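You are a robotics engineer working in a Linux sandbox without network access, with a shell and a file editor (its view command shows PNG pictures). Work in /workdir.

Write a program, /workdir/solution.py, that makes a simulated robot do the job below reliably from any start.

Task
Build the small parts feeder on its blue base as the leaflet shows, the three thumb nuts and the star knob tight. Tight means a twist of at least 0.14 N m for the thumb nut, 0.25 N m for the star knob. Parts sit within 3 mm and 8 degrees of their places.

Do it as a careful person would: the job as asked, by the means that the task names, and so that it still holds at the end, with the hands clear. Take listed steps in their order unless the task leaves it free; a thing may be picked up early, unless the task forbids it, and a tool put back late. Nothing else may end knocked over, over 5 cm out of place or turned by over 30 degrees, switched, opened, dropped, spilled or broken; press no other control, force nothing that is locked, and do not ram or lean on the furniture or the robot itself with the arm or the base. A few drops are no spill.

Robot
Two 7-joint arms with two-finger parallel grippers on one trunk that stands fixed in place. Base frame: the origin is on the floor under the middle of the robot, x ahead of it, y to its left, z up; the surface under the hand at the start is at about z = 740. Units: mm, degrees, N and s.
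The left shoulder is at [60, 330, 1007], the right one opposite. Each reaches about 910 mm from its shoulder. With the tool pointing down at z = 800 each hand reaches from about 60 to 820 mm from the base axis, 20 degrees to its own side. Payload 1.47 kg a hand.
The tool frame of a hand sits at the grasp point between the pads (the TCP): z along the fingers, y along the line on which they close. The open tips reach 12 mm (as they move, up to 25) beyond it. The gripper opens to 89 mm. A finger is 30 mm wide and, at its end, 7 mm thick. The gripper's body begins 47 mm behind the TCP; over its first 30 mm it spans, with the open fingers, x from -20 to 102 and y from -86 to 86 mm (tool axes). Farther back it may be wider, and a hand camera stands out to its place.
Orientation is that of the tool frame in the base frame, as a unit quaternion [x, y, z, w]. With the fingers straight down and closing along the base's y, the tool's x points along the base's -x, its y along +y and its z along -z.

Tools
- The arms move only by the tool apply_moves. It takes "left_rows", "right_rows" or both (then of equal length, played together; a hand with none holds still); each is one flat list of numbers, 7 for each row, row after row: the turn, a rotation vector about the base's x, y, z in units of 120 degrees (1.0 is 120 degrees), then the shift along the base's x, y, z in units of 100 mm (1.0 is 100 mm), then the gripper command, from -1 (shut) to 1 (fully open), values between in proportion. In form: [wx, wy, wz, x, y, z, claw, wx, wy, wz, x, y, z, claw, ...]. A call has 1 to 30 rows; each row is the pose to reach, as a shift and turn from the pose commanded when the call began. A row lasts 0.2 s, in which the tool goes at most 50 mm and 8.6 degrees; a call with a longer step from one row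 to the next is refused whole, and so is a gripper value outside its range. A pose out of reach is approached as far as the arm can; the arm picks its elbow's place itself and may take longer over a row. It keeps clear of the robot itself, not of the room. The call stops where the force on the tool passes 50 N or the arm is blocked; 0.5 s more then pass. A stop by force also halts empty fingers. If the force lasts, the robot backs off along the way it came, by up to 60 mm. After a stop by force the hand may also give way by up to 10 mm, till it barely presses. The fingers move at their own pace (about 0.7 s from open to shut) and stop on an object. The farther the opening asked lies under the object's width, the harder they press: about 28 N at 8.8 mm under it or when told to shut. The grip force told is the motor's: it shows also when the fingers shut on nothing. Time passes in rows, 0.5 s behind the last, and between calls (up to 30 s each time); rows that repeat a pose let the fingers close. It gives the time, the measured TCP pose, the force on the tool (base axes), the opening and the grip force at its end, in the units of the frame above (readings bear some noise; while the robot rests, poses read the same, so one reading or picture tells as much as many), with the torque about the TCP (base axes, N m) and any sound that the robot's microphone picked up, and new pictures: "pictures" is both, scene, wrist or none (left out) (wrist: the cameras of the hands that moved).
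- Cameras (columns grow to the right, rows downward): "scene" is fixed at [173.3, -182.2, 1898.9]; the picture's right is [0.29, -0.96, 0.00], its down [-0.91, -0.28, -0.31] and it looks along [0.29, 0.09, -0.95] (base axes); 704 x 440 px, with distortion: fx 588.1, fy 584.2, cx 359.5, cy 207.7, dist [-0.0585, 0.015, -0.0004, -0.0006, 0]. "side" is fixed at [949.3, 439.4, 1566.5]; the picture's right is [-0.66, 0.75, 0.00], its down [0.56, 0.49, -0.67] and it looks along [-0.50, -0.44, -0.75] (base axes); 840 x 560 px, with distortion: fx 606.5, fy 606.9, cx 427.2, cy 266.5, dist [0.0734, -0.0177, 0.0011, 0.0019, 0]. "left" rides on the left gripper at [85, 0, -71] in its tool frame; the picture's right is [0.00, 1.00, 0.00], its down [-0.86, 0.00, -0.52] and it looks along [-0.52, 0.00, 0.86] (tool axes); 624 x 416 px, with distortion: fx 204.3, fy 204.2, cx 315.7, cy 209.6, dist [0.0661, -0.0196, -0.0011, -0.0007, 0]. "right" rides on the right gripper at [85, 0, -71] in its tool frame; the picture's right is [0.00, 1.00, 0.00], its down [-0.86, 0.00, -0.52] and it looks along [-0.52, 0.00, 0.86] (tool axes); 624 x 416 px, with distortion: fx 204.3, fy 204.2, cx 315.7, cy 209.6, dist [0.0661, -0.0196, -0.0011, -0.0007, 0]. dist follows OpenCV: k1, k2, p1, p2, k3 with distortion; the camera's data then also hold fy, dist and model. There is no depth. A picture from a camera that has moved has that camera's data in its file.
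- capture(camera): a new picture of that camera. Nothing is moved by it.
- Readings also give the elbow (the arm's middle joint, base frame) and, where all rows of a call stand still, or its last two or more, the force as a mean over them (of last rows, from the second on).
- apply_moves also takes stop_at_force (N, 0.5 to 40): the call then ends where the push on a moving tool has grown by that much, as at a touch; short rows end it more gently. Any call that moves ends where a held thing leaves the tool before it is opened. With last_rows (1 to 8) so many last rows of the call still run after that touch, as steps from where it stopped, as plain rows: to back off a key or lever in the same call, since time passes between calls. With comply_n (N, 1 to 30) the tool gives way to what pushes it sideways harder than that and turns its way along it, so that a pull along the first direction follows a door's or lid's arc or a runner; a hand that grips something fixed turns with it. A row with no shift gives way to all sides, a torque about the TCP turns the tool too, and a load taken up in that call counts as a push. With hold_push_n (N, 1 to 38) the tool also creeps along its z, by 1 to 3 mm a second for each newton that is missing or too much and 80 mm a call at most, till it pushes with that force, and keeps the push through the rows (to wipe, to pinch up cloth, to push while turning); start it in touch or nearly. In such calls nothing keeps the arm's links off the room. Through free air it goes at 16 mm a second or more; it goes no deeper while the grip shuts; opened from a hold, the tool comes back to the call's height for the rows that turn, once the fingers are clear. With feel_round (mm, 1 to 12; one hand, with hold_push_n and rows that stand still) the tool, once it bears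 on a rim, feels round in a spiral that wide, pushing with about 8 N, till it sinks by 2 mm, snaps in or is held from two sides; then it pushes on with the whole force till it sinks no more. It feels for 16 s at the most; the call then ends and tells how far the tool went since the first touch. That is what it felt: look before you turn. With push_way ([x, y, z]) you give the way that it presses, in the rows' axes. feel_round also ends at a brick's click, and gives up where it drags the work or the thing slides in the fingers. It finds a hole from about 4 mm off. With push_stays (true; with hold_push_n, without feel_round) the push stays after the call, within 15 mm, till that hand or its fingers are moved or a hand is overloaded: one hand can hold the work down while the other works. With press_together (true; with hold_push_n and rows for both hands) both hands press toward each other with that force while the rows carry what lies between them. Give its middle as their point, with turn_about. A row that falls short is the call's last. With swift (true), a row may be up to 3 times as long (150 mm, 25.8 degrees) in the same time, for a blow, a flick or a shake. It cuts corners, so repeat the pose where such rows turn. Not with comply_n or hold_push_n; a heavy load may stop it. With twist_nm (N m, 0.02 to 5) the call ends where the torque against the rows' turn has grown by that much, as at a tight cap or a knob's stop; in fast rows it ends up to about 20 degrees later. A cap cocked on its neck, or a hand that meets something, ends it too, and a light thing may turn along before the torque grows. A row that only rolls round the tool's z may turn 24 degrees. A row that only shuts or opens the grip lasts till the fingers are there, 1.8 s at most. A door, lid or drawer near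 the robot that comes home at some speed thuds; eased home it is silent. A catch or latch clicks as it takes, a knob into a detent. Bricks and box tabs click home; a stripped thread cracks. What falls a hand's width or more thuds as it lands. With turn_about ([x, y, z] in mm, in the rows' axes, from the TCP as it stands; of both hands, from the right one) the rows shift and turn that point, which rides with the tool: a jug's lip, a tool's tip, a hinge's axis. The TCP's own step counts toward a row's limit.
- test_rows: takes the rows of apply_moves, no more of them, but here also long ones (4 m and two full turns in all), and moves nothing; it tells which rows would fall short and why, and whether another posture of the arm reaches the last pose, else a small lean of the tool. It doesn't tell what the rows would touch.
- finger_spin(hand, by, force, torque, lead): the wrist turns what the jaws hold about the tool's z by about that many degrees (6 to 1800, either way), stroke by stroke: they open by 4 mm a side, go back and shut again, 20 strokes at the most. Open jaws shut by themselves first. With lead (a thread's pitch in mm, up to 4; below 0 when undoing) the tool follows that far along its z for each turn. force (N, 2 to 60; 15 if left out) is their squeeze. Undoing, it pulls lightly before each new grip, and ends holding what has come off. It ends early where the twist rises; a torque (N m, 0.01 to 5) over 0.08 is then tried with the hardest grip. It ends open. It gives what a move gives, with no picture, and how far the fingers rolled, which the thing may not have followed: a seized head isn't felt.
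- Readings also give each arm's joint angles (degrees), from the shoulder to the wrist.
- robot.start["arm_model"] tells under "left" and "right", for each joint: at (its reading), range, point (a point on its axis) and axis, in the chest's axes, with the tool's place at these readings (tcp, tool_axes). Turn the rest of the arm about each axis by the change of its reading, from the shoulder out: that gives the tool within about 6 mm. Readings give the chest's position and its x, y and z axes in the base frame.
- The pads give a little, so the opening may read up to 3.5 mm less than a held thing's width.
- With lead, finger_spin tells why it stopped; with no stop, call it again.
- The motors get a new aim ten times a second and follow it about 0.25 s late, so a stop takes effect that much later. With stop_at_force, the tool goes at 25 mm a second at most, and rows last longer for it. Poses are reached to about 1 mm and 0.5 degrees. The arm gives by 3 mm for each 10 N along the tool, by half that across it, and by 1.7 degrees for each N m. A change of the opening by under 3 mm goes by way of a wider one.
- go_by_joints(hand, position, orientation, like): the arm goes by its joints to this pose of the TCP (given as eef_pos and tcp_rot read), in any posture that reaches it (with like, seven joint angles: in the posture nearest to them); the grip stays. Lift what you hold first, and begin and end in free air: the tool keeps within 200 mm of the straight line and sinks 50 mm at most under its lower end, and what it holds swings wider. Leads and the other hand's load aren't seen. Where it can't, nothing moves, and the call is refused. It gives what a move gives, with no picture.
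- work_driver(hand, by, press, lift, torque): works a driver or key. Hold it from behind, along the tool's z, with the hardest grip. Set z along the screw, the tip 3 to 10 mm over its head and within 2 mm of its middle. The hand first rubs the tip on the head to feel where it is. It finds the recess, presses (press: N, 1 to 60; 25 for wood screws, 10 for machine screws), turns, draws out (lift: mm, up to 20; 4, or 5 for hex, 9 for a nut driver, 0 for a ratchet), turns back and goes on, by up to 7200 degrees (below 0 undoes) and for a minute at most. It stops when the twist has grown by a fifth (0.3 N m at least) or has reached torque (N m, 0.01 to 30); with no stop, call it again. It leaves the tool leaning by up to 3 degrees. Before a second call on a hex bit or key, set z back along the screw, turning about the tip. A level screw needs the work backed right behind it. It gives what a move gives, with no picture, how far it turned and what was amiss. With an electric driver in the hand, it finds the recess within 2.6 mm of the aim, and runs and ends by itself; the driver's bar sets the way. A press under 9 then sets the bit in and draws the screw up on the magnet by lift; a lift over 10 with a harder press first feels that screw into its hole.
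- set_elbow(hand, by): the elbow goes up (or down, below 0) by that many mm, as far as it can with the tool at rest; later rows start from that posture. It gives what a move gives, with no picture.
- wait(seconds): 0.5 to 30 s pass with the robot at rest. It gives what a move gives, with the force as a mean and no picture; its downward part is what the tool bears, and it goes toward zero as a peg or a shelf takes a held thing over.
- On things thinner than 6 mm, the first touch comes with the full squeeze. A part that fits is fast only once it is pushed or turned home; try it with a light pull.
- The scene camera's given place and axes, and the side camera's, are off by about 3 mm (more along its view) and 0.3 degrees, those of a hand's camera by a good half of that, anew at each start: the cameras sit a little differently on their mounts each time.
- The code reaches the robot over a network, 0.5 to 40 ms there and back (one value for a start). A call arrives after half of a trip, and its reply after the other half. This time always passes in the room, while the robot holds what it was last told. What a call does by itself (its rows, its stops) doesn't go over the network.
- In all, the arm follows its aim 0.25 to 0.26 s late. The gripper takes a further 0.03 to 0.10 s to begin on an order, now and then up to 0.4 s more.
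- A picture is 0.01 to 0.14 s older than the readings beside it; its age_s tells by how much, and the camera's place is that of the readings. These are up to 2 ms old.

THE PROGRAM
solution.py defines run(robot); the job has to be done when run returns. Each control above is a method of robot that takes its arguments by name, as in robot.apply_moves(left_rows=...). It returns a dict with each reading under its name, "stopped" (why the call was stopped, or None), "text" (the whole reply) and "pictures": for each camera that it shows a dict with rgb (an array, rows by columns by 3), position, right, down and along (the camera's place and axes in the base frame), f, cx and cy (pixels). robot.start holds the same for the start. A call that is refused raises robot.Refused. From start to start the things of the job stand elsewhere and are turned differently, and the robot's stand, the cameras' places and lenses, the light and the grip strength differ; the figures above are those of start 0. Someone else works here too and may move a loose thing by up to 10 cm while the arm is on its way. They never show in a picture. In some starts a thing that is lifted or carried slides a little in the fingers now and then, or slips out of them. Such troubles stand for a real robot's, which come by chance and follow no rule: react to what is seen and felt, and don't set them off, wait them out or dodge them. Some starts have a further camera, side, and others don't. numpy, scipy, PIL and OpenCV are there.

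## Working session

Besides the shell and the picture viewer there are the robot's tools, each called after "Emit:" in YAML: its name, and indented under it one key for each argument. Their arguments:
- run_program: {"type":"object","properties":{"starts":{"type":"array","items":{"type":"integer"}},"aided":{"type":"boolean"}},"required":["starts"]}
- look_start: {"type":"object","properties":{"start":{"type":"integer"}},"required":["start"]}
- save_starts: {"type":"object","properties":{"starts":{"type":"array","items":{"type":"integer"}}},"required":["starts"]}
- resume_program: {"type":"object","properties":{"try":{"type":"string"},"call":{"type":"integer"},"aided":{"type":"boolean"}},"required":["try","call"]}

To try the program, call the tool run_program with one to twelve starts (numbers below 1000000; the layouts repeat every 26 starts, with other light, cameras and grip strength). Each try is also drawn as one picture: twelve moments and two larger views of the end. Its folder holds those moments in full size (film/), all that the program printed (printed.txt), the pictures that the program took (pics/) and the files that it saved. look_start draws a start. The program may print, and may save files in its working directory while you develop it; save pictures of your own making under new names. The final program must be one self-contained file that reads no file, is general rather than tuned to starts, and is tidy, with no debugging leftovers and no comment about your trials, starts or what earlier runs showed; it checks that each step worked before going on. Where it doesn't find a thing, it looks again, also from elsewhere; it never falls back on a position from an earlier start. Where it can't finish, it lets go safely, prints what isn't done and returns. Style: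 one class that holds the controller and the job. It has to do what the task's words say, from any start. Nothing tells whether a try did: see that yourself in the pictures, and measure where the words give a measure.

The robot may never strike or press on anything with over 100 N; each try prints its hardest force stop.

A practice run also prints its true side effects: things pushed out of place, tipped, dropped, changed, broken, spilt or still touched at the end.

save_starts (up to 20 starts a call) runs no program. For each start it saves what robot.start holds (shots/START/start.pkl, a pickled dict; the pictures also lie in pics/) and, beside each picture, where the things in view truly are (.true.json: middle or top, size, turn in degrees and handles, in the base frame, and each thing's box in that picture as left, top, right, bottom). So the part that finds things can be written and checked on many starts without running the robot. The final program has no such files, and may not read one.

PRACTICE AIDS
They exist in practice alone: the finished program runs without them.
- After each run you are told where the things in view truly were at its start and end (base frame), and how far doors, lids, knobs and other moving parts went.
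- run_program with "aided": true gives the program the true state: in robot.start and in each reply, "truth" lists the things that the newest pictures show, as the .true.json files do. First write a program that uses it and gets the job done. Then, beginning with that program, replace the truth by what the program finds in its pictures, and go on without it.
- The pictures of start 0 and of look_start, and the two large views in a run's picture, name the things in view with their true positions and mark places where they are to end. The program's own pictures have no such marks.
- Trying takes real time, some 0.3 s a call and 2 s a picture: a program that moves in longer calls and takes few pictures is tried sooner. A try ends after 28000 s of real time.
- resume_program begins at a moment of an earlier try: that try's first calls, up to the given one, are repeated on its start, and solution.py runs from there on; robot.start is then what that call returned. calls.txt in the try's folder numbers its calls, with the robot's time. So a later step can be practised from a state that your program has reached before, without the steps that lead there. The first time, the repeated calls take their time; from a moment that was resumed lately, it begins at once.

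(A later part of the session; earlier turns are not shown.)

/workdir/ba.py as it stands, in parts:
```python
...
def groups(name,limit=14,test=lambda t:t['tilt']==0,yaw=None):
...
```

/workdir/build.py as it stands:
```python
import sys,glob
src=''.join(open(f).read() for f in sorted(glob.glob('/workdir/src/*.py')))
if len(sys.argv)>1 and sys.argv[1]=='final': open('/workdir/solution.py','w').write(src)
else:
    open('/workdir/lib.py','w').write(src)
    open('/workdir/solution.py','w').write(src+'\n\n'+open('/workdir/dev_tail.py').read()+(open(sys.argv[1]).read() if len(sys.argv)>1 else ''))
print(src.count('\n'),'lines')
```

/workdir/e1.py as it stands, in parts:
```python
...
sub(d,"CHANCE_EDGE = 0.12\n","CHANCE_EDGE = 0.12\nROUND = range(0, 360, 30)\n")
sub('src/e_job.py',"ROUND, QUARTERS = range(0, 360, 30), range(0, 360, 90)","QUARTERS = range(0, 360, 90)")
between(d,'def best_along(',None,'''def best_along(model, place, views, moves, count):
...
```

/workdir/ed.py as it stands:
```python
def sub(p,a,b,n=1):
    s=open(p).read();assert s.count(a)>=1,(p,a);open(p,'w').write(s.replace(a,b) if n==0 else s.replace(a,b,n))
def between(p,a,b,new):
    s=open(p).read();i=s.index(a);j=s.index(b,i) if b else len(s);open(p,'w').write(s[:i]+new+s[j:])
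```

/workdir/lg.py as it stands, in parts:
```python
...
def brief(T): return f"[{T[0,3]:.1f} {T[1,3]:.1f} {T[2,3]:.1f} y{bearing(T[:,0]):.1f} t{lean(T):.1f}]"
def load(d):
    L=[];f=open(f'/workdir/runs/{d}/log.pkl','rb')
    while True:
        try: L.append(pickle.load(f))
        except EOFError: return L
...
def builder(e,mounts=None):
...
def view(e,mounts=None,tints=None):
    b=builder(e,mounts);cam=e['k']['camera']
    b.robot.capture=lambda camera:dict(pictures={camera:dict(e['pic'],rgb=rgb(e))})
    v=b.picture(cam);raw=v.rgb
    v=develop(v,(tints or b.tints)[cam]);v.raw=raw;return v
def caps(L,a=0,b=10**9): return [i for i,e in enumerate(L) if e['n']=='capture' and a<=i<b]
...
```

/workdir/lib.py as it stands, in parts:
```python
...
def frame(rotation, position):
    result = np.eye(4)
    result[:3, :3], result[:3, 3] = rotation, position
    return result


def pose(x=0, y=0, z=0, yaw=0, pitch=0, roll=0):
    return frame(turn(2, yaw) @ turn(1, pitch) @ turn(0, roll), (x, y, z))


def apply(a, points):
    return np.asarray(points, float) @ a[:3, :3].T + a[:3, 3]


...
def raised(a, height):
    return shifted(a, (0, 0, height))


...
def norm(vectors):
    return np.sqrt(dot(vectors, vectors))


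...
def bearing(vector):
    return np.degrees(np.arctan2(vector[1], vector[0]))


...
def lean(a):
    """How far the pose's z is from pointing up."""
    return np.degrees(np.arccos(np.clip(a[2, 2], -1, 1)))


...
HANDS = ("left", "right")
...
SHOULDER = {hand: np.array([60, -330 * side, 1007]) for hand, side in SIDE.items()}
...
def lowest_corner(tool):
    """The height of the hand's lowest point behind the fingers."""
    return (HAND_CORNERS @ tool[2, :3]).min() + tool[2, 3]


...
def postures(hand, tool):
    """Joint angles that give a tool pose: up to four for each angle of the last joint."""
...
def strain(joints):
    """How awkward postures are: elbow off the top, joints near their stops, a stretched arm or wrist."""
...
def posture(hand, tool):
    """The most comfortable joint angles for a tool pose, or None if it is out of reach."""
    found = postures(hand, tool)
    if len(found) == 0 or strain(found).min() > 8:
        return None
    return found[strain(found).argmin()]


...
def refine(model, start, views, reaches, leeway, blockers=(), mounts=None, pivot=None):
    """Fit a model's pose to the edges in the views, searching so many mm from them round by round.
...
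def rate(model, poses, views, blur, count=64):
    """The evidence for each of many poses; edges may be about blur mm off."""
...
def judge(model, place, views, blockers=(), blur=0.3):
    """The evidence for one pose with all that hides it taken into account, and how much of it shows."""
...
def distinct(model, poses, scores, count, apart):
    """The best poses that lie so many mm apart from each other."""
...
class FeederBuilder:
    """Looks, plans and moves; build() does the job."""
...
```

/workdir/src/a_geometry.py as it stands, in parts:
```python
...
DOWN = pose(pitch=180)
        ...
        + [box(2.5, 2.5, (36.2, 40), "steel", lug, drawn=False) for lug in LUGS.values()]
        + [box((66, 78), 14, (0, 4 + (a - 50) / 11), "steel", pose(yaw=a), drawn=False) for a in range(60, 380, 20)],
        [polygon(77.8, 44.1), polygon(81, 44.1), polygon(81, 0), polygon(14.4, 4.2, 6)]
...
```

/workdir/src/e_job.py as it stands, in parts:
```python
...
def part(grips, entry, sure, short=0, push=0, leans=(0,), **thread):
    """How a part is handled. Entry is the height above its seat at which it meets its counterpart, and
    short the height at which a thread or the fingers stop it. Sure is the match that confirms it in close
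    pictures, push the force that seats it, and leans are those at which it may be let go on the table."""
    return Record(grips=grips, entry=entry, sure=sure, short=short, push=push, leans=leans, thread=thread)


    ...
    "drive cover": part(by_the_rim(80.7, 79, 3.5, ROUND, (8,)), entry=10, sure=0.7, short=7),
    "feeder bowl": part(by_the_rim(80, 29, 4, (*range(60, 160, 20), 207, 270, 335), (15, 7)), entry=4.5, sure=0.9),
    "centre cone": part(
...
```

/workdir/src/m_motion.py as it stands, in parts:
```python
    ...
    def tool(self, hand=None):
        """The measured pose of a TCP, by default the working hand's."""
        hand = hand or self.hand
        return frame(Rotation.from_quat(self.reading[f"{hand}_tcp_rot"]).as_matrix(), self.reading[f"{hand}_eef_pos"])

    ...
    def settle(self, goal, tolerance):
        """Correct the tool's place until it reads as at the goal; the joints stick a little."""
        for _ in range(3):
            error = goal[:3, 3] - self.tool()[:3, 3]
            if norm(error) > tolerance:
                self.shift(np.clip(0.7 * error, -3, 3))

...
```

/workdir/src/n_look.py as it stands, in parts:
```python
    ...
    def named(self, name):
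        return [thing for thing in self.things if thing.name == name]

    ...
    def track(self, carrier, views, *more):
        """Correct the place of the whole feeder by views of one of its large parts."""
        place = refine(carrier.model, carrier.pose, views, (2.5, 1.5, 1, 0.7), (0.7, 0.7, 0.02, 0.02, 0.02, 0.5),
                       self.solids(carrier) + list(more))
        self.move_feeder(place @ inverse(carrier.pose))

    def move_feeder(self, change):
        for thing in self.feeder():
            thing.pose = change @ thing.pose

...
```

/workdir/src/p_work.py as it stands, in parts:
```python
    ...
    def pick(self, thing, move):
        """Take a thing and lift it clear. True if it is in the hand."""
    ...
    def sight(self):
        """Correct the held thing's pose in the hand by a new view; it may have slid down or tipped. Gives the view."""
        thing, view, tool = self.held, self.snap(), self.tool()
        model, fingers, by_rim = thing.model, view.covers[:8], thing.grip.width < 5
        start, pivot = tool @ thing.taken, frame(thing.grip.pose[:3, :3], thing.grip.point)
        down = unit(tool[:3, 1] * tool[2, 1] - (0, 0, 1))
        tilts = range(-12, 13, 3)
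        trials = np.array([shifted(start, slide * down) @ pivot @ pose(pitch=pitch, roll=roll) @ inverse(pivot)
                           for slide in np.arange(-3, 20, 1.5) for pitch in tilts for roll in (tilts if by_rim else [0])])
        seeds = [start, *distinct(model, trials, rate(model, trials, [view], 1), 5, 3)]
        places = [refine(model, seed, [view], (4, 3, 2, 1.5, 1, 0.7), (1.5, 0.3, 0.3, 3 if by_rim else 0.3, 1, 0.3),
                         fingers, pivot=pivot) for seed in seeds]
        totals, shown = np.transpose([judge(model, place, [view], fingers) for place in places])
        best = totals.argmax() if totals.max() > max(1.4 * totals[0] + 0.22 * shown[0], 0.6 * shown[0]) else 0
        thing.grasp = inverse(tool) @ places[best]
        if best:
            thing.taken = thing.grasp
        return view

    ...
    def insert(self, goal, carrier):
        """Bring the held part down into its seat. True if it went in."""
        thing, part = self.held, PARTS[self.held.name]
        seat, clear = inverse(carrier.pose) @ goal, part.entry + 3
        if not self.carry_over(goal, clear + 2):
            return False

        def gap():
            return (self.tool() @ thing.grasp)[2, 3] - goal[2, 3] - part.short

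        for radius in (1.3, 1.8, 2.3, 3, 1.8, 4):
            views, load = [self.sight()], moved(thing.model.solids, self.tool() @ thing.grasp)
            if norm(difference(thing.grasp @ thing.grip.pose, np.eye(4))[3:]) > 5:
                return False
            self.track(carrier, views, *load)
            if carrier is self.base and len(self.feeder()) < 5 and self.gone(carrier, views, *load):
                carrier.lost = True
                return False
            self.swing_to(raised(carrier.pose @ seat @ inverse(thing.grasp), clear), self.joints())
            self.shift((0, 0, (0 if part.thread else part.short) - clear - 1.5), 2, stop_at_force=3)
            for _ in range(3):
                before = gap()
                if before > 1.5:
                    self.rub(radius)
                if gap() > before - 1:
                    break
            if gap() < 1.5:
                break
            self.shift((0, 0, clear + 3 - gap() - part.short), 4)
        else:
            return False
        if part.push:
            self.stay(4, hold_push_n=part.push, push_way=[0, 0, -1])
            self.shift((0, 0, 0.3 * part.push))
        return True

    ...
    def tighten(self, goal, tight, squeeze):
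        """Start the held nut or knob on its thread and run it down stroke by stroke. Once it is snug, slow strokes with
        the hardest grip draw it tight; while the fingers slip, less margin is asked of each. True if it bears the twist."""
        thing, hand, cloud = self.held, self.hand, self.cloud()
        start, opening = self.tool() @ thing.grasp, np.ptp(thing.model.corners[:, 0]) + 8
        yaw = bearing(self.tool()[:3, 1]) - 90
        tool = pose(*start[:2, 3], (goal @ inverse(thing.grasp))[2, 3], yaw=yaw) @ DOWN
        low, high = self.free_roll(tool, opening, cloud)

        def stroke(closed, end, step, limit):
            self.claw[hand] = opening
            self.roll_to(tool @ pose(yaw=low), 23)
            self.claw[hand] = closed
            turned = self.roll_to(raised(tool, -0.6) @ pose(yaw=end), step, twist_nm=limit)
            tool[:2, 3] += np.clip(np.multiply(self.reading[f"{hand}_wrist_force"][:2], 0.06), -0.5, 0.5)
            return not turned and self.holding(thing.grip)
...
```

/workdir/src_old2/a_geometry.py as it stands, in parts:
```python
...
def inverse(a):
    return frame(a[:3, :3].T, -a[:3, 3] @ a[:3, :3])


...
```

```bash
cd /workdir && export OMP_NUM_THREADS=1 OPENBLAS_NUM_THREADS=1 && python3 build.py && cat > es2.py <<'EOF'
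# small slides: compare priors on logged in-hand pictures
from lg import *
R_=[]
for run in sys.argv[2:]:
    L=load(run);n=0
    for i in caps(L):
        e=L[i];st=e['state']
        if st['held'] is None: n=0;continue
        n+=1
        if n>3: continue
        b=builder(e);t=b.held;v=view(e);tool=b.tool()
        T=[x for x in e['r'].get('truth') or [] if x['name'].endswith(t.name)]
        if not T or lean(tool)<150: continue
        start,pivot=tool@t.taken,frame(t.grip.pose[:3,:3],t.grip.point);rim=t.grip.width<5
        c=apply(start,t.model.centre);x=min(T,key=lambda x:norm(c-x['centre']));row=[]
        for P in [start]+[refine(t.model,start,[v],(4,3,2,1.5,1,.7),(a,.3,z,3 if rim else .3,1,.3),v.covers[:8],pivot=pivot) for a,z in((1.5,.3),(.3,3),(.7,2))]:
            d=tool[:3,:3].T@(apply(P,t.model.centre)-x['centre']);s=tool[:3,:3].T@(apply(P,t.grip.point)-apply(start,t.grip.point))
            q=judge(t.model,P,[v],v.covers[:8]);row.append([d[0],d[2],s[0],s[2],q[0]/q[1]])
        R_.append((run,i,t.name,np.array(row)))
    del L
pickle.dump(R_,open(sys.argv[1],'wb'))
EOF
(python3 es2.py /tmp/a.pkl 014_start3 014_start5 014_start11 014_start4 &  python3 es2.py /tmp/b.pkl 014_start6 014_start12 011_start0 011_start7 012_start21; wait) 2>&1 | tail; python3 - <<'EOF'
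import pickle,numpy as np
np.set_printoptions(suppress=True,precision=1,linewidth=200)
R=pickle.load(open('/tmp/a.pkl','rb'))+pickle.load(open('/tmp/b.pkl','rb'))
for name in sorted({r[2] for r in R}):
    A=np.array([r[3] for r in R if r[2]==name and abs(r[3][0,1])<1.2])
    if len(A): print(name,len(A),'dx sd',A[:,:,0].std(0).round(2),'dz mean',A[:,:,1].mean(0),'sd',A[:,:,1].std(0),'B slide sd %.1f max %.1f'%(A[:,2,3].std(),A[:,2,3].max()))
for r in R:
    if abs(r[3][0,1])>=1.2 or r[3][2,3]>1.3: print(r[0][4:],r[1],r[2][:8],'dx',r[3][:,0],'dz',r[3][:,1],'sB %.1f'%r[3][2,3],'q',r[3][1:3,4].round(2).tolist())
EOF
```

```text
1961 lines
Traceback (most recent call last):
  File "/workdir/es2.py", line 14, in <module>
    start,pivot=tool@t.taken,frame(t.grip.pose[:3,:3],t.grip.point);rim=t.grip.width<5
                     ^^^^^^^
AttributeError: 'types.SimpleNamespace' object has no attribute 'taken'Traceback (most recent call last):
  File "<stdin>", line 3, in <module>
FileNotFoundError: [Errno 2] No such file or directory: '/tmp/b.pkl'
```

```bash
cd /workdir && export OMP_NUM_THREADS=1 OPENBLAS_NUM_THREADS=1 && (python3 es2.py /tmp/b.pkl 014_start6 014_start12 012_start21 012_start13 012_start27 012_start8; wait) 2>&1 | tail; cat > z2.py <<'EOF'
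import pickle,numpy as np
np.set_printoptions(suppress=True,precision=1,linewidth=200)
R=pickle.load(open('/tmp/a.pkl','rb'))+pickle.load(open('/tmp/b.pkl','rb'))
for name in sorted({r[2] for r in R}):
    A=np.array([r[3] for r in R if r[2]==name and abs(r[3][0,1])<1.2])
    if len(A): print(name,len(A),'dx sd',A[:,:,0].std(0).round(2).tolist(),'dz mean',A[:,:,1].mean(0),'sd',A[:,:,1].std(0),'B slide sd %.1f max %.1f'%(A[:,2,3].std(),A[:,2,3].max()))
for r in R:
    if abs(r[3][0,1])>=1.2 or r[3][2,3]>1.3: print(r[0][4:],r[1],r[2][:8],'dx',r[3][:,0],'dz',r[3][:,1],'sB %.1f'%r[3][2,3],'q',r[3][1:3,4].round(2).tolist())
EOF
python3 z2.py
```

```text
air jet 12 dx sd [0.45, 0.57, 0.43, 0.33] dz mean [ 0.   0.1 -0.2  0.1] sd [0.4 0.4 1.  0.9] B slide sd 1.0 max 1.3
centre cone 20 dx sd [0.33, 0.44, 0.31, 0.38] dz mean [-0.1 -0.2 -0.6 -0.5] sd [0.4 0.3 0.4 0.3] B slide sd 0.5 max 0.5
clamp washer 20 dx sd [0.65, 0.39, 0.63, 0.54] dz mean [ 0.1  0.1 -0.4 -0.2] sd [0.4 0.4 0.7 0.6] B slide sd 0.7 max 1.1
drive plate 19 dx sd [0.37, 0.39, 0.36, 0.38] dz mean [0.2 0.1 0.  0. ] sd [0.4 0.5 0.5 0.5] B slide sd 0.3 max 0.7
feeder bowl 7 dx sd [0.44, 0.62, 0.61, 0.62] dz mean [-0.9  0.  -0.1 -0.1] sd [0.2 0.3 0.2 0.2] B slide sd 0.4 max 0.5
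light gate 12 dx sd [0.35, 0.67, 0.34, 0.44] dz mean [-0.4 -0.4 -0.6 -0.4] sd [0.3 0.3 0.6 0.5] B slide sd 0.5 max 0.4
spring pack 64 dx sd [0.55, 0.45, 0.53, 0.51] dz mean [ 0.1  0.1 -0.4 -0.3] sd [0.3 0.3 0.6 0.5] B slide sd 0.6 max 1.8
thumb nut 18 dx sd [0.6, 0.37, 0.57, 0.47] dz mean [-0.  -0.  -0.6 -0.4] sd [0.4 0.3 0.7 0.6] B slide sd 0.6 max 0.7
track wiper 13 dx sd [0.77, 0.55, 0.66, 0.53] dz mean [-0.1 -0.1  0.2  0.3] sd [0.3 0.2 1.  0.8] B slide sd 0.9 max 2.4
start3 97 spring p dx [-0.2  2.2  0.1  0.5] dz [-4.2 -4.1 -1.  -1.5] sB 3.1 q [0.86, 0.89]
start3 156 spring p dx [1.5 1.8 1.6 1.6] dz [-1.2 -1.2 -0.9 -0.9] sB 0.3 q [1.26, 1.26]
start3 160 spring p dx [0.5 0.6 0.6 0.7] dz [-2.  -2.  -2.  -2.2] sB -0.0 q [1.34, 1.34]
start3 167 spring p dx [1.5 1.9 1.7 1.9] dz [-1.9 -2.1 -1.9 -2.1] sB 0.1 q [1.32, 1.33]
start3 226 spring p dx [-0.8  1.  -0.7 -0.6] dz [-2.7 -2.6  0.5  0.3] sB 3.2 q [0.95, 1.05]
start3 230 spring p dx [0.  1.7 0.2 0.4] dz [-2.7 -2.7 -0.1 -0.6] sB 2.6 q [0.95, 0.97]
start3 237 spring p dx [-0.1  1.6  0.   0.3] dz [-2.3 -2.3  0.4 -0.2] sB 2.7 q [0.94, 0.97]
start3 365 spring p dx [-1.8 -0.4 -1.6 -1.3] dz [0.  0.1 1.9 1.4] sB 1.8 q [0.72, 0.7]
start3 561 feeder b dx [0.1 0.5 0.5 0.5] dz [-1.6 -0.6 -0.5 -0.5] sB 0.2 q [0.96, 0.98]
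start3 565 feeder b dx [0.  0.4 0.5 0.5] dz [-1.5 -1.  -0.7 -0.8] sB 0.7 q [0.76, 0.81]
start5 104 spring p dx [0.2 1.4 0.3 0.5] dz [-2.8 -2.8 -1.4 -1.7] sB 1.4 q [0.88, 0.89]
start5 293 spring p dx [-0.3  0.1 -0.6 -0.8] dz [-1.4 -1.1  0.1  0.3] sB 1.5 q [1.46, 1.56]
start5 297 spring p dx [-0.5  0.1 -0.6 -0.5] dz [-1.8 -1.6 -0.6 -0.7] sB 1.1 q [1.34, 1.38]
start5 303 spring p dx [ 0.1  0.6 -0.1 -0.1] dz [-1.4 -1.2 -0.2 -0.2] sB 1.2 q [1.41, 1.44]
start5 411 drive pl dx [-0.3  0.4 -0.7 -1.1] dz [-6.2 -6.  -0.9 -1.3] sB 5.3 q [0.57, 1.36]
start5 773 air jet dx [-0.8  0.1 -0.9 -1. ] dz [0.  0.2 1.4 1.5] sB 1.3 q [1.01, 1.06]
start5 777 air jet dx [-0.   0.4 -0.2 -0.4] dz [0.  0.2 1.4 1.5] sB 1.3 q [0.86, 0.94]
start11 98 spring p dx [ 0.7 -0.1  0.3  0.1] dz [-13.  -12.9 -13.5 -13.1] sB -0.6 q [0.64, 0.66]
start11 377 feeder b dx [1.5 1.1 1.1 1.1] dz [-2.1 -0.8 -0.7 -0.6] sB 0.7 q [1.03, 1.04]
start11 381 feeder b dx [1.3 1.5 1.4 1.5] dz [-8.4 -9.4 -9.8 -9.6] sB -1.0 q [0.56, 0.57]
start11 634 air jet dx [1.  2.7 1.  1.2] dz [-4.7 -4.6 -1.1 -1.4] sB 3.6 q [0.89, 1.05]
start11 638 air jet dx [1.4 2.3 1.3 1.3] dz [-4.4 -4.2 -2.1 -2.4] sB 2.2 q [0.69, 0.8]
start11 645 air jet dx [0.7 1.9 0.6 0.6] dz [-4.  -3.8 -1.9 -2.1] sB 2.1 q [0.73, 0.81]
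start11 748 track wi dx [-2.3 -0.8 -2.1 -1.8] dz [-0.1  0.   2.1  1.7] sB 2.3 q [1.05, 1.12]
start11 752 track wi dx [-2.  -0.3 -1.8 -1.4] dz [-0.1 -0.   2.2  1.7] sB 2.4 q [1.05, 1.09]
start4 333 feeder b dx [ 0.  -0.3 -0.3 -0.3] dz [-2.9 -0.7 -0.2 -0.3] sB 1.5 q [1.09, 1.11]
start4 337 feeder b dx [-0.7 -1.  -1.1 -1.1] dz [-2.   0.2  0.6  0.5] sB 1.2 q [1.03, 1.07]
start6 344 feeder b dx [-0.   0.2  0.2  0.2] dz [-1.6 -0.6 -0.5 -0.5] sB 0.0 q [1.06, 1.06]
start6 348 feeder b dx [0.3 0.5 0.6 0.6] dz [-1.7 -0.8 -0.9 -0.8] sB -0.2 q [0.98, 0.98]
start6 573 air jet dx [-0.2 -0.1 -0.2 -0.3] dz [-1.3 -1.2 -0.8 -0.7] sB 0.5 q [0.97, 0.97]
start12 346 feeder b dx [ 0.1 -0.4 -0.3 -0.4] dz [-1.2 -0.2 -0.3 -0.3] sB -0.2 q [0.85, 0.85]
start21 271 thumb nu dx [0.4 1.8 0.4 0.4] dz [-2.4 -2.3 -0.5 -0.4] sB 2.0 q [1.94, 1.98]
start21 275 thumb nu dx [-0.2  1.2 -0.2 -0.2] dz [-2.2 -2.1 -0.2 -0.2] sB 2.0 q [1.8, 1.86]
start21 345 feeder b dx [0.8 1.  1.  1. ] dz [-6.6 -4.1 -4.1 -4. ] sB 0.7 q [0.43, 0.38]
start21 349 feeder b dx [0.8 1.7 0.9 1.5] dz [-6.7 -5.4 -4.6 -5.1] sB 2.5 q [0.47, 0.48]
start21 355 feeder b dx [0.6 1.7 1.  1.1] dz [-6.7 -6.4 -5.5 -5.6] sB 3.0 q [0.44, 0.44]
start27 325 feeder b dx [0.7 0.1 0.1 0.1] dz [-1.6 -0.4 -0.3 -0.4] sB 0.3 q [0.61, 0.57]
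start27 329 feeder b dx [1.  0.5 0.4 0.5] dz [-1.2 -0.   0.  -0. ] sB -0.1 q [0.55, 0.54]
start8 383 feeder b dx [ 0.6 -0.2 -0.3 -0.3] dz [-1.6  0.1  0.3  0.3] sB 0.6 q [1.07, 1.06]
start8 387 feeder b dx [ 0.1 -0.9 -0.8 -0.9] dz [-1.4 -0.   0.1  0.2] sB 1.1 q [0.92, 0.91]
```

```bash
cd /workdir && python3 - <<'EOF'
import glob,re,numpy as np
for f in sorted(glob.glob('runs/01[124]*/trace.txt')):
    last=None;ins=None
    for l in open(f):
        if 'inspect feeder bowl' in l: ins=[float(x) for x in re.search(r'\[([-\d.]+) ([-\d.]+) ([-\d.]+) y([-\d.]+)',l).groups()]
        if 'plan feeder bowl' in l and 'take' in l: last=[float(x) for x in re.search(r'take\[([-\d.]+) ([-\d.]+) ([-\d.]+) y([-\d.]+) t([-\d.]+)',l).groups()]
        if 'pick feeder bowl' in l and ins:
            b=(np.degrees(np.arctan2(last[1]-ins[1],last[0]-ins[0]))-ins[3])%360
            print(f[5:-10],round(b),round(last[2]-ins[2]),last[4],l.split('bowl')[1][:60].strip())
EOF
```

```text
011_start0 60 39 179.7 True o4.6 g26.7 F[-0.7, 0.0, -5.9] held d[0.  0.9 1.6] t0/1
011_start12 120 39 179.8 False o17.6 g0.1 F[-0.1, 0.3, -1.3]  (0.3s)
011_start12 60 39 179.6 True o4.3 g26.6 F[0.2, 0.0, -5.7] held d[0.3 0.2 2.9] t0/1
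011_start12 100 39 179.8 False o17.4 g0.0 F[0.5, -0.4, -0.1]  (0.4s)
011_start12 80 39 179.7 True o4.4 g26.6 F[-0.5, 0.9, -6.1] held d[-0.2 -0.8  1.7] t
011_start12 60 39 179.6 False o18.0 g0.2 F[-0.2, -0.8, 0.9]  (0.5s)
011_start12 60 39 179.9 True o4.3 g26.4 F[0.1, 0.2, -5.8] held d[ 1.6 -1.2  1.2] t0
011_start12 100 39 179.8 True o4.6 g26.6 F[-0.1, -0.8, -5.6] held d[ 0.2 -1.3  2.3]
011_start12 120 38 179.7 False o17.5 g0.0 F[0.3, 0.8, -0.3]  (0.2s)
011_start12 80 39 179.6 True o4.3 g26.1 F[0.2, -0.5, -6.3] held d[0.6 0.  2. ] t0/1
011_start12 120 39 179.7 False o17.9 g0.0 F[-0.3, -0.1, -0.9]  (0.4s)
011_start12 100 38 179.6 True o4.4 g26.9 F[0.5, -0.6, -6.6] held d[ 0.1 -0.6  0.9] t
011_start12 60 39 179.7 True o4.2 g27.0 F[-0.2, -0.1, -6.7] held d[ 1.  -1.2  2.2]
011_start13 120 39 179.8 False o18.4 g0.0 F[-1.2, 0.8, -0.7]  (0.3s)
011_start13 120 39 179.8 False o17.7 g0.1 F[0.1, 0.7, 0.1]  (0.2s)
011_start13 100 39 179.8 True o4.6 g24.6 F[1.4, 0.4, -7.0] held d[-0.6 -1.5  1.5] t0
011_start13 80 39 179.8 True o4.2 g24.7 F[0.0, 0.4, -5.0] held d[-0.  -0.8  2.1] t0
011_start14 120 39 179.9 False o17.4 g0.0 F[0.5, 0.1, 0.1]  (0.4s)
011_start14 100 39 179.7 True o4.6 g26.9 F[0.1, 0.2, -5.2] held d[-0.6  1.5  2.1] t0
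011_start14 80 39 179.6 True o4.4 g26.5 F[-0.4, 0.4, -5.3] held d[-0.6  0.8  2.2] t
011_start14 120 39 179.9 True o3.8 g26.4 F[0.3, 0.4, -4.8] held d[ 5.3 -0.4  1.5] t0
011_start2 100 39 179.5 True o4.3 g27.1 F[0.5, 0.6, -5.9] held d[ 0.9 -1.6  1.5] t1
011_start2 60 39 179.6 True o4.2 g26.6 F[1.1, -0.4, -6.3] held d[ 0.1 -0.   2.4] t
011_start2 120 39 179.7 False o17.7 g0.1 F[-0.6, -0.2, -0.7]  (0.2s)
011_start2 120 39 179.9 False o17.9 g0.1 F[0.2, 0.0, -0.7]  (0.2s)
011_start2 100 39 179.7 True o4.4 g26.9 F[-0.3, 0.5, -5.7] held d[ 0.3 -0.9  1.9] t
011_start2 80 39 179.7 True o4.5 g26.7 F[0.2, -0.5, -5.9] held d[ 0.3 -0.7  1.7] t
011_start2 80 39 179.7 True o4.4 g26.5 F[0.0, 0.6, -7.0] held d[ 0.5 -1.   1.3] t0
011_start2 60 39 179.7 True o4.7 g26.1 F[0.8, -0.3, -7.2] held d[ 0.3 -1.3  1.4] t
011_start2 120 39 179.7 True o4.6 g26.1 F[0.3, -0.2, -5.5] held d[ 0.2 -1.5  2.7] t
011_start2 120 39 179.7 True o4.6 g26.4 F[-0.5, 0.7, -5.8] held d[-0.6 -1.2  2. ] t
011_start2 100 39 179.8 True o4.4 g26.9 F[-0.2, -0.2, -5.8] held d[ 0.4 -2.   1.1]
011_start7 120 38 179.7 False o18.1 g0.2 F[-0.1, -0.7, 0.1]  (0.3s)
011_start7 100 39 179.8 True o4.5 g22.8 F[-0.1, -0.3, -5.3] held d[1.1 1.2 1.9] t1/
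011_start7 60 39 179.9 False o21.4 g9.7 F[6.4, 0.4, -5.9]  (0.6s)
011_start7 60 39 180.0 False o16.9 g0.1 F[-0.3, -0.7, 0.3]  (0.6s)
011_start7 60 39 179.8 False o17.7 g0.0 F[-0.1, 0.3, -1.0]  (0.4s)
011_start7 60 39 179.9 False o17.4 g0.2 F[-1.2, -1.0, 0.1]  (0.4s)
011_start7 80 39 179.9 False o18.0 g0.1 F[0.6, -0.2, -0.5]  (0.5s)
011_start7 120 39 180.0 False o17.7 g0.0 F[-0.1, -0.1, 0.5]  (0.4s)
011_start7 60 39 180.0 False o17.8 g0.0 F[0.5, 0.1, -0.4]  (0.4s)
011_start7 120 39 179.9 False o20.8 g7.9 F[1.1, 5.4, -5.7]  (0.4s)
011_start7 60 39 179.9 False o17.5 g0.0 F[1.4, -0.4, 0.6]  (0.4s)
011_start7 80 39 179.9 False o18.0 g0.0 F[0.5, -0.5, 0.2]  (0.6s)
012_start13 100 39 179.7 True o4.5 g24.8 F[0.2, -0.7, -5.6] held d[-1.5 -0.5  1.2] t
012_start21 60 39 179.9 True o4.5 g26.4 F[0.4, -0.4, -6.4] held d[-0.   1.2  1.5] t
012_start21 80 39 179.9 True o4.7 g26.8 F[-0.3, -0.2, -6.1] held d[-0.4  0.4  1.7]
012_start27 60 39 179.9 True o4.6 g23.5 F[-0.6, -0.1, -6.5] held d[-0.1 -1.   1.4]
012_start6 80 39 179.9 True o4.4 g27.0 F[0.2, 0.7, -6.6] held d[-0.9  0.4  1.3] t0
012_start8 60 39 179.8 True o4.5 g26.2 F[0.0, -1.3, -6.4] held d[0.5 0.5 2. ] t0/1
014_start11 60 39 180.0 True o4.2 g20.5 F[0.0, 1.2, -7.0] held d[ 0.3 -1.1  1.4] t0
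014_start12 60 39 179.9 True o4.7 g26.8 F[0.8, -1.0, -6.2] held d[-0.5 -0.5  1.3] t
014_start3 60 39 179.8 True o4.4 g26.5 F[-0.4, 0.7, -6.1] held d[-0.3 -0.6  1. ] t
014_start4 120 39 179.8 True o4.3 g22.0 F[-0.5, 0.0, -5.9] held d[0.6 1.  2.1] t1/2
014_start5 120 39 179.9 False o18.3 g0.0 F[-0.8, -0.3, 0.1]  (0.4s)
014_start5 100 39 179.9 True o4.2 g20.0 F[-0.3, 0.1, -5.0] held d[-0.5 -0.9  0.9] t
014_start6 80 39 180.0 True o4.4 g26.2 F[0.2, 0.4, -6.5] held d[-0.5  0.8  1.2] t0
```

```bash
cd /workdir && cat > /tmp/e.py <<'EOF'
from ed import *
p='src/p_work.py'
between(p,'''        seeds = [start, *distinct''','''        totals, shown = np.transpose''','''
        def fit(seed, across, along):
            leeway = (across, 0.3, along, 3 if by_rim else 0.3, 1, 0.3)
            return refine(model, seed, [view], (4, 3, 2, 1.5, 1, 0.7), leeway, fingers, pivot=pivot)

        places = [fit(seed, 1.5, 0.3) for seed in [start, *distinct(model, trials, rate(model, trials, [view], 1), 5, 3)]]
        slid = fit(start, 0.3, 3)
        if (start @ pivot - slid @ pivot)[2, 3] > 1.5:
            places[0] = slid
''')
sub(p,'''        seat, clear = inverse(carrier.pose) @ goal, part.entry + 3
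''','''        home, seat, clear = carrier.pose, inverse(carrier.pose) @ goal, part.entry + 3
''')
sub(p,'''            self.track(carrier, views, *load)
''','''            self.move_feeder(home @ inverse(carrier.pose))
            self.track(carrier, views, *load)
''')
sub(p,'''            if gap() < 1.5:
''','''            if gap() < np.clip((part.entry - part.short) / 2, 1.5, 5):
''')
sub(p,'''        tool = pose(*start[:2, 3], (goal @ inverse(thing.grasp))[2, 3], yaw=yaw) @ DOWN
''','''        tool = pose(*(start + goal)[:2, 3] / 2, (goal @ thing.grip.pose)[2, 3], yaw=yaw) @ DOWN
''')
sub('src/a_geometry.py','(0, 4 + (a - 50) / 11), "steel", pose(yaw=a), drawn=False) for a in range(60, 380, 20)]','(0, 4 + a / 11.3), "steel", pose(yaw=a), drawn=False) for a in range(40, 380, 20)]')
sub('src/e_job.py','(*range(60, 160, 20), 207, 270, 335), (15, 7))','(*range(60, 160, 20), 207, 270, 335), (15, 11, 7, 1))')
sub('src/m_motion.py','''            if norm(error) > tolerance:
''','''            if norm(error) > tolerance and norm(self.reading[f"{self.hand}_wrist_force"]) < 6:
''')
EOF
python3 /tmp/e.py; cat > z3.py <<'EOF'
# drops and slides
from lg import *
for run in sys.argv[1:]:
    L=load(run);T=open(f'runs/{run}/trace.txt').read().split('\n');pick=None
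    for l in T:
        if ' pick ' in l and 'True' in l: pick=l
        if ' lose ' in l:
            i=int(l.split()[1][1:]);e=L[i-1];h=e['k'].get('hand') or ('left' if 'left_rows' in e['k'] else 'right');r=e['r'];name=l.split('lose ')[1].split('[')[0]
            after=[(x['centre'],x['tilt']) for e2 in L[i:i+8] if e2['n']=='capture' for x in e2['r'].get('truth') or [] if x['name'].endswith(name) and norm(np.array(x['centre'][:2])-r[h+'_eef_pos'][:2])<130][:1]
            print(run,i,name,e['n'][:5],'dt %.1f'%(r['t']-float(pick.split()[0])),r[h+'_eef_pos'],'o',r[h+'_opening'],str(r['stopped'])[:70],'thud' in r['text'],after)
    del L
EOF
python3 z3.py $(cd runs; ls -d 011* 012* 014*) 2>&1 | cut -c1-250
```

```text
011_start0 513 thumb nut apply dt 43.3 [605.4, -412.7, 886.2] o 10.4 None False [([637.0, -411.0, 748.0], 180)]
011_start0 557 thumb nut apply dt 105.4 [637.2, -407.3, 882.6] o 0.0 stopped in row 4 (right hand): the held thing left the tool; the comma False [([656.0, -416.0, 747.0], 0)]
011_start0 1066 centre cone go_by dt 2.5 [532.5, -54.5, 968.1] o 0.0 stopped (right hand): the held thing left the tool; the commanded pose True []
011_start4 623 thumb nut go_by dt 3.3 [394.7, 99.8, 900.3] o 0.0 stopped (right hand): the held thing left the tool; the commanded pose False [([414.0, 157.0, 818.0], 31)]
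011_start7 414 thumb nut apply dt 252.7 [371.9, -127.4, 892.5] o 0.1 None False [([365.0, -128.0, 756.0], 180)]
011_start7 577 drive cover apply dt 226.8 [599.1, 318.5, 953.1] o 0.0 stopped in row 4 (left hand): the held thing left the tool; the comman False [([541.0, 310.0, 784.0], 0)]
011_start7 714 feeder bowl apply dt 71.5 [582.7, -12.0, 968.6] o 9.0 None False [([512.0, -30.0, 892.0], 11)]
012_start4 315 thumb nut apply dt 46.6 [298.8, -208.3, 881.5] o 0.0 None False [([298.0, -210.0, 755.0], 0)]
014_start25 403 thumb nut go_by dt 8.6 [394.5, -501.8, 853.1] o 0.1 stopped (right hand): the force on the tool passed its limit at 59 N ( False [([393.0, -513.0, 818.0], 31)]
014_start3 297 spring pack apply dt 146.8 [701.7, 142.8, 835.3] o 5.7 None False [([696.0, 141.0, 784.0], 0)]
014_start5 262 spring pack apply dt 34.1 [327.8, -454.8, 933.3] o 0.1 None False [([326.0, -461.0, 784.0], 0)]
014_start8 486 thumb nut apply dt 72.1 [635.4, -106.1, 791.1] o 0.0 None False [([523.0, -85.0, 859.0], 6)]
```

```bash
cd /workdir && export OMP_NUM_THREADS=1 OPENBLAS_NUM_THREADS=1 && cat > speed.py <<'EOF'

_roll = FeederBuilder.roll_to
def roll_to(b, goal, step, **k):
    if 0.11 < k.get('twist_nm', 0) < 0.25: step = (4, 10, 20)[sum(t.step is not None for t in b.named('thumb nut')) % 3]
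    return _roll(b, goal, step, **k)
FeederBuilder.roll_to = roll_to
EOF
sed -i 's/^LIMIT = .*/LIMIT = 2300/' dev_tail.py; python3 build.py speed.py && (timeout 280 python3 mock.py 40 & timeout 280 python3 mock.py 45; wait) | tail; cp -r src src_old5
```

```text
1968 lines
40 t 861 calls 631 cpu 123 rests 4 failed 0 open 0
Stopped: the centre cone would not go in. Not done: centre cone, clamp washer, star knob, light gate, air jet, track wiper.
45 t 594 calls 431 cpu 201 rests 0 failed 0 open 6
```

```bash
cd /workdir && ls /tmp/mock/ && tail -22 /tmp/mock/45/trace.txt 2>/dev/null | cut -c1-200; sed -n 60,90p mock.py
```

```text
26.txt
27.txt
40.txt
43.txt
45.txt
49.txt
def set_down(b,*m):
    t=b.held;r=_sd(b,*m)
    if r: t.pose=settled(t,t.pose)
    return r
F.set_down=set_down
G['flush']=lambda:None
for s in map(int,sys.argv[1:]):
    TRACE.clear();b=CUR['b']=F(Mock());t0=time.process_time()
    for n,P,q in pickle.load(open(f'/workdir/v/found{s}.pkl','rb')): b.things.append(new_thing(n,P,q))
    b.base=b.things[0];w=b.named('holders')[0].pose[:2,3];b.area=w+[(-80,-405),(600,765)];b.tints=dict.fromkeys(b.mounts);b.survey=lambda:None
    for st in STEPS[:int(os.environ.get('STEP',0))]:
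        t=next(t for t in b.loose() if t.name==st.name);t.pose=b.named(st.carrier)[0].pose@st.seat;t.step=st
    if os.environ.get('HOOK'): exec(open(os.environ['HOOK']).read())
    try: b.build()
    except Exception: print(traceback.format_exc()[-500:])
    open(f'/tmp/mock/{s}.txt','w').write('\n'.join(TRACE)+'\n')
    print(s,'t',round(b.robot.t),'calls',b.robot.n,'cpu',round(time.process_time()-t0),'rests',sum('set_down' in l for l in TRACE),'failed',sum('FAILED' in l for l in TRACE),'open',len(b.open_steps()),flush=True)
```

```bash
cd /workdir && tail -22 /tmp/mock/45.txt | cut -c1-200; python3 - <<'EOF'
from lg import *
for n,P,q in pickle.load(open('v/found45.pkl','rb')): print(n,brief(P),round(q,2))
EOF
```

```text
  547.9 #0 plan centre cone REST None (1.5s)
  547.9 #0 plan centre cone REST None (1.5s)
  557.6 #0 inspect centre cone right 3v q1.50[887.2 14.0 766.1 y42.5 t133.0]  (3.6s)
  557.6 #0 plan centre cone REST None (1.5s)
  557.6 #0 plan centre cone REST None (1.5s)
  557.6 #0 plan centre cone REST None (1.5s)
  557.6 #0 plan centre cone REST None (1.5s)
  567.0 #0 inspect centre cone right 3v q1.50[887.2 14.0 766.1 y42.5 t133.0]  (3.6s)
  567.0 #0 plan centre cone REST None (1.5s)
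  567.0 #0 plan centre cone REST None (1.5s)
  567.0 #0 plan centre cone REST None (1.5s)
  567.0 #0 plan centre cone REST None (1.5s)
  576.7 #0 inspect centre cone right 3v q1.50[887.2 14.0 766.1 y42.5 t133.0]  (3.8s)
  576.7 #0 plan centre cone REST None (1.5s)
  576.7 #0 plan centre cone REST None (1.5s)
  576.7 #0 plan centre cone REST None (1.5s)
  576.7 #0 plan centre cone REST None (1.5s)
  586.1 #0 inspect centre cone right 3v q1.50[887.2 14.0 766.1 y42.5 t133.0]  (3.6s)
  586.1 #0 plan centre cone REST None (1.5s)
  586.1 #0 plan centre cone REST None (1.5s)
  586.1 #0 plan centre cone REST None (1.5s)
  586.1 #0 plan centre cone REST None (1.5s)
feeder base [667.8 -97.0 739.6 y-102.2 t0.1] 1.61
leaflet [874.9 -169.7 739.8 y1.2 t0.1] 1.19
drive cover [736.8 334.3 740.6 y-8.0 t0.2] 1.46
feeder bowl [595.6 -475.2 741.2 y133.1 t0.5] 1.1
drive plate [515.7 301.8 740.7 y40.3 t0.1] 1.08
holders [490.7 -256.6 739.4 y0.2 t0.2] 0.78
magnet coil [808.1 51.7 739.5 y93.6 t0.1] 1.21
spring pack [633.3 43.2 740.2 y-117.5 t0.3] 0.62
spring pack [478.1 180.5 741.4 y-61.9 t0.1] 0.59
spring pack [668.8 107.5 740.7 y-97.0 t0.4] 0.34
light gate [638.9 -261.7 748.7 y140.1 t0.1] 1.32
track wiper [777.4 -268.4 746.8 y-19.6 t0.0] 1.12
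air jet [814.0 -237.9 740.0 y173.2 t0.0] 1.19
thumb nut [489.5 -69.6 748.5 y-5.9 t0.0] 1.33
thumb nut [491.2 -146.4 749.0 y-92.2 t0.0] 1.3
thumb nut [576.4 -242.0 748.6 y4.3 t0.0] 1.02
centre cone [887.2 14.0 765.5 y-98.4 t133.0] 0.63
star knob [623.3 170.2 740.8 y42.2 t0.0] 0.52
clamp washer [491.1 -256.6 756.8 y11.2 t0.1] 0.87
```

View /workdir/shots/19/pics/000_scene.png

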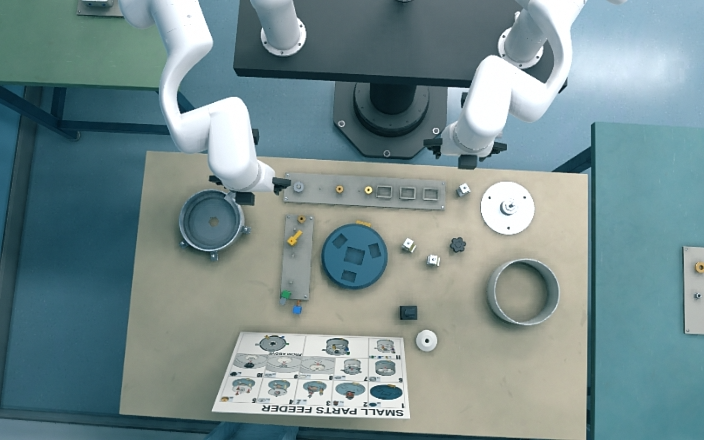

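```bash
cd /workdir && export OMP_NUM_THREADS=1 OPENBLAS_NUM_THREADS=1 && python3 - <<'EOF'
from lg import *
F=pickle.load(open('v/found45.pkl','rb'))
F=[(n,pose(875,100,740) if n=='centre cone' else P,q) for n,P,q in F]
pickle.dump(F,open('v/found45.pkl','wb'))
EOF
STEP=10 timeout 280 python3 mock.py 45; grep "plan" /tmp/mock/45.txt | cut -c1-200 | head -6
```

```text
Stopped: the centre cone would not go in. Not done: centre cone, clamp washer, star knob, light gate, air jet, track wiper.
45 t 105 calls 74 cpu 69 rests 0 failed 0 open 6
    0.0 #0 plan centre cone REST None (0.7s)
    0.0 #0 plan centre cone REST None (0.7s)
    0.0 #0 plan centre cone REST None (0.7s)
    0.0 #0 plan centre cone REST None (0.7s)
   10.5 #0 plan centre cone REST None (0.8s)
   10.5 #0 plan centre cone REST None (0.9s)
```

```bash
cd /workdir && export OMP_NUM_THREADS=1 OPENBLAS_NUM_THREADS=1 && grep -c cone runs/011_start19/trace.txt; grep cone runs/011_start19/trace.txt | cut -c1-200 | head; python3 - <<'EOF'
from lg import *
import json
for s in range(26):
    import glob
    T={}
    for f in glob.glob(f'shots/{s}/pics/*.true.json'):
        d=json.load(open(f));d=d if isinstance(d,list) else d.get('things',d)
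        for x in d: T[(x['name'],tuple(np.round(x['centre'][:2])))]=x
    far=sorted(((min(norm(np.array(k[1])-SHOULDER[h][:2]) for h in HANDS),k) for k in T),reverse=True)[:2]
    print(s,[(int(d),k[0][-8:],int(k[1][0]),int(k[1][1])) for d,k in far if d>670],end=' ')
print()
for pitch in (25,30,35,40,45,50,60,70):
    for z in (750,):
        T=pose(875,100,z,yaw=bearing(np.array([875,100,0])-SHOULDER['left']))@pose(pitch=-pitch)
        for yaw in (0,180):
            tool=T@pose(yaw=yaw)@DOWN@pose(z=-20);q=postures('left',tool)
            print(pitch,yaw,len(q) and strain(q).min().round(1),[posture('left',raised(tool@pose(z=-18),h)) is not None for h in (0,70)],lowest_corner(tool).round(),end=' | ')
    print()
EOF
```

```text
30
   92.3 #72 spot centre cone q0.68[872.5 104.7 740.0 y-122.1 t0.1]; q0.21[490.8 263.6 761.0 y141.4 t165.6]; q0.12[480.2 337.3 740.0 y6.8 t0.0] (5.5s)
  131.5 #81 audit spring pack spring pack spring pack air jet thumb nut centre cone (0.2s)
  145.0 #90 audit spring pack spring pack air jet thumb nut centre cone (0.2s)
  157.4 #99 audit spring pack spring pack air jet thumb nut centre cone (0.3s)
  172.0 #109 audit spring pack air jet thumb nut centre cone (0.2s)
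  186.7 #119 audit spring pack air jet thumb nut centre cone (0.3s)
  200.9 #128 audit spring pack air jet thumb nut centre cone (0.3s)
  213.5 #137 audit air jet thumb nut centre cone (0.3s)
  233.0 #147 audit spring pack thumb nut centre cone (0.3s)
  245.0 #156 audit spring pack spring pack thumb nut centre cone star knob (0.3s)
0 [] 1 [] 2 [] 3 [(670, 'ght gate', 669, -50)] 4 [] 5 [(710, 'ing pack', 698, -17)] 6 [] 7 [] 8 [(675, 'ing pack', 686, -76)] 9 [] 10 [] 11 [] 12 [] 13 [(672, 'air jet', 679, 67)] 14 [] 15 [] 16 [(678, 'ing pack', 657, -7)] 17 [] 18 [] 19 [(846, 'tre cone', 875, 100), (796, 'net coil', 806, 50)] 20 [] 21 [] 22 [(708, 'ing pack', 698, 21), (691, 'ing pack', 728, 150)] 23 [(707, 'ing pack', 708, -46)] 24 [] 25 [(698, 'ing pack', 684, 17)] 
25 0 0 [False, False] 776.0 | 25 180 0 [False, False] 779.0 | 
30 0 0 [True, True] 765.0 | 30 180 0 [True, True] 776.0 | 
35 0 3.2 [True, True] 753.0 | 35 180 0.7 [True, True] 773.0 | 
40 0 1.0 [True, True] 742.0 | 40 180 0.7 [True, True] 770.0 | 
45 0 1.3 [True, True] 731.0 | 45 180 1.3 [True, True] 767.0 | 
50 0 2.6 [True, True] 720.0 | 50 180 2.6 [True, True] 764.0 | 
60 0 0.3 [True, True] 698.0 | 60 180 0.2 [True, True] 757.0 | 
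70 0 0.3 [True, True] 679.0 | 70 180 0.0 [True, True] 750.0 | 
```

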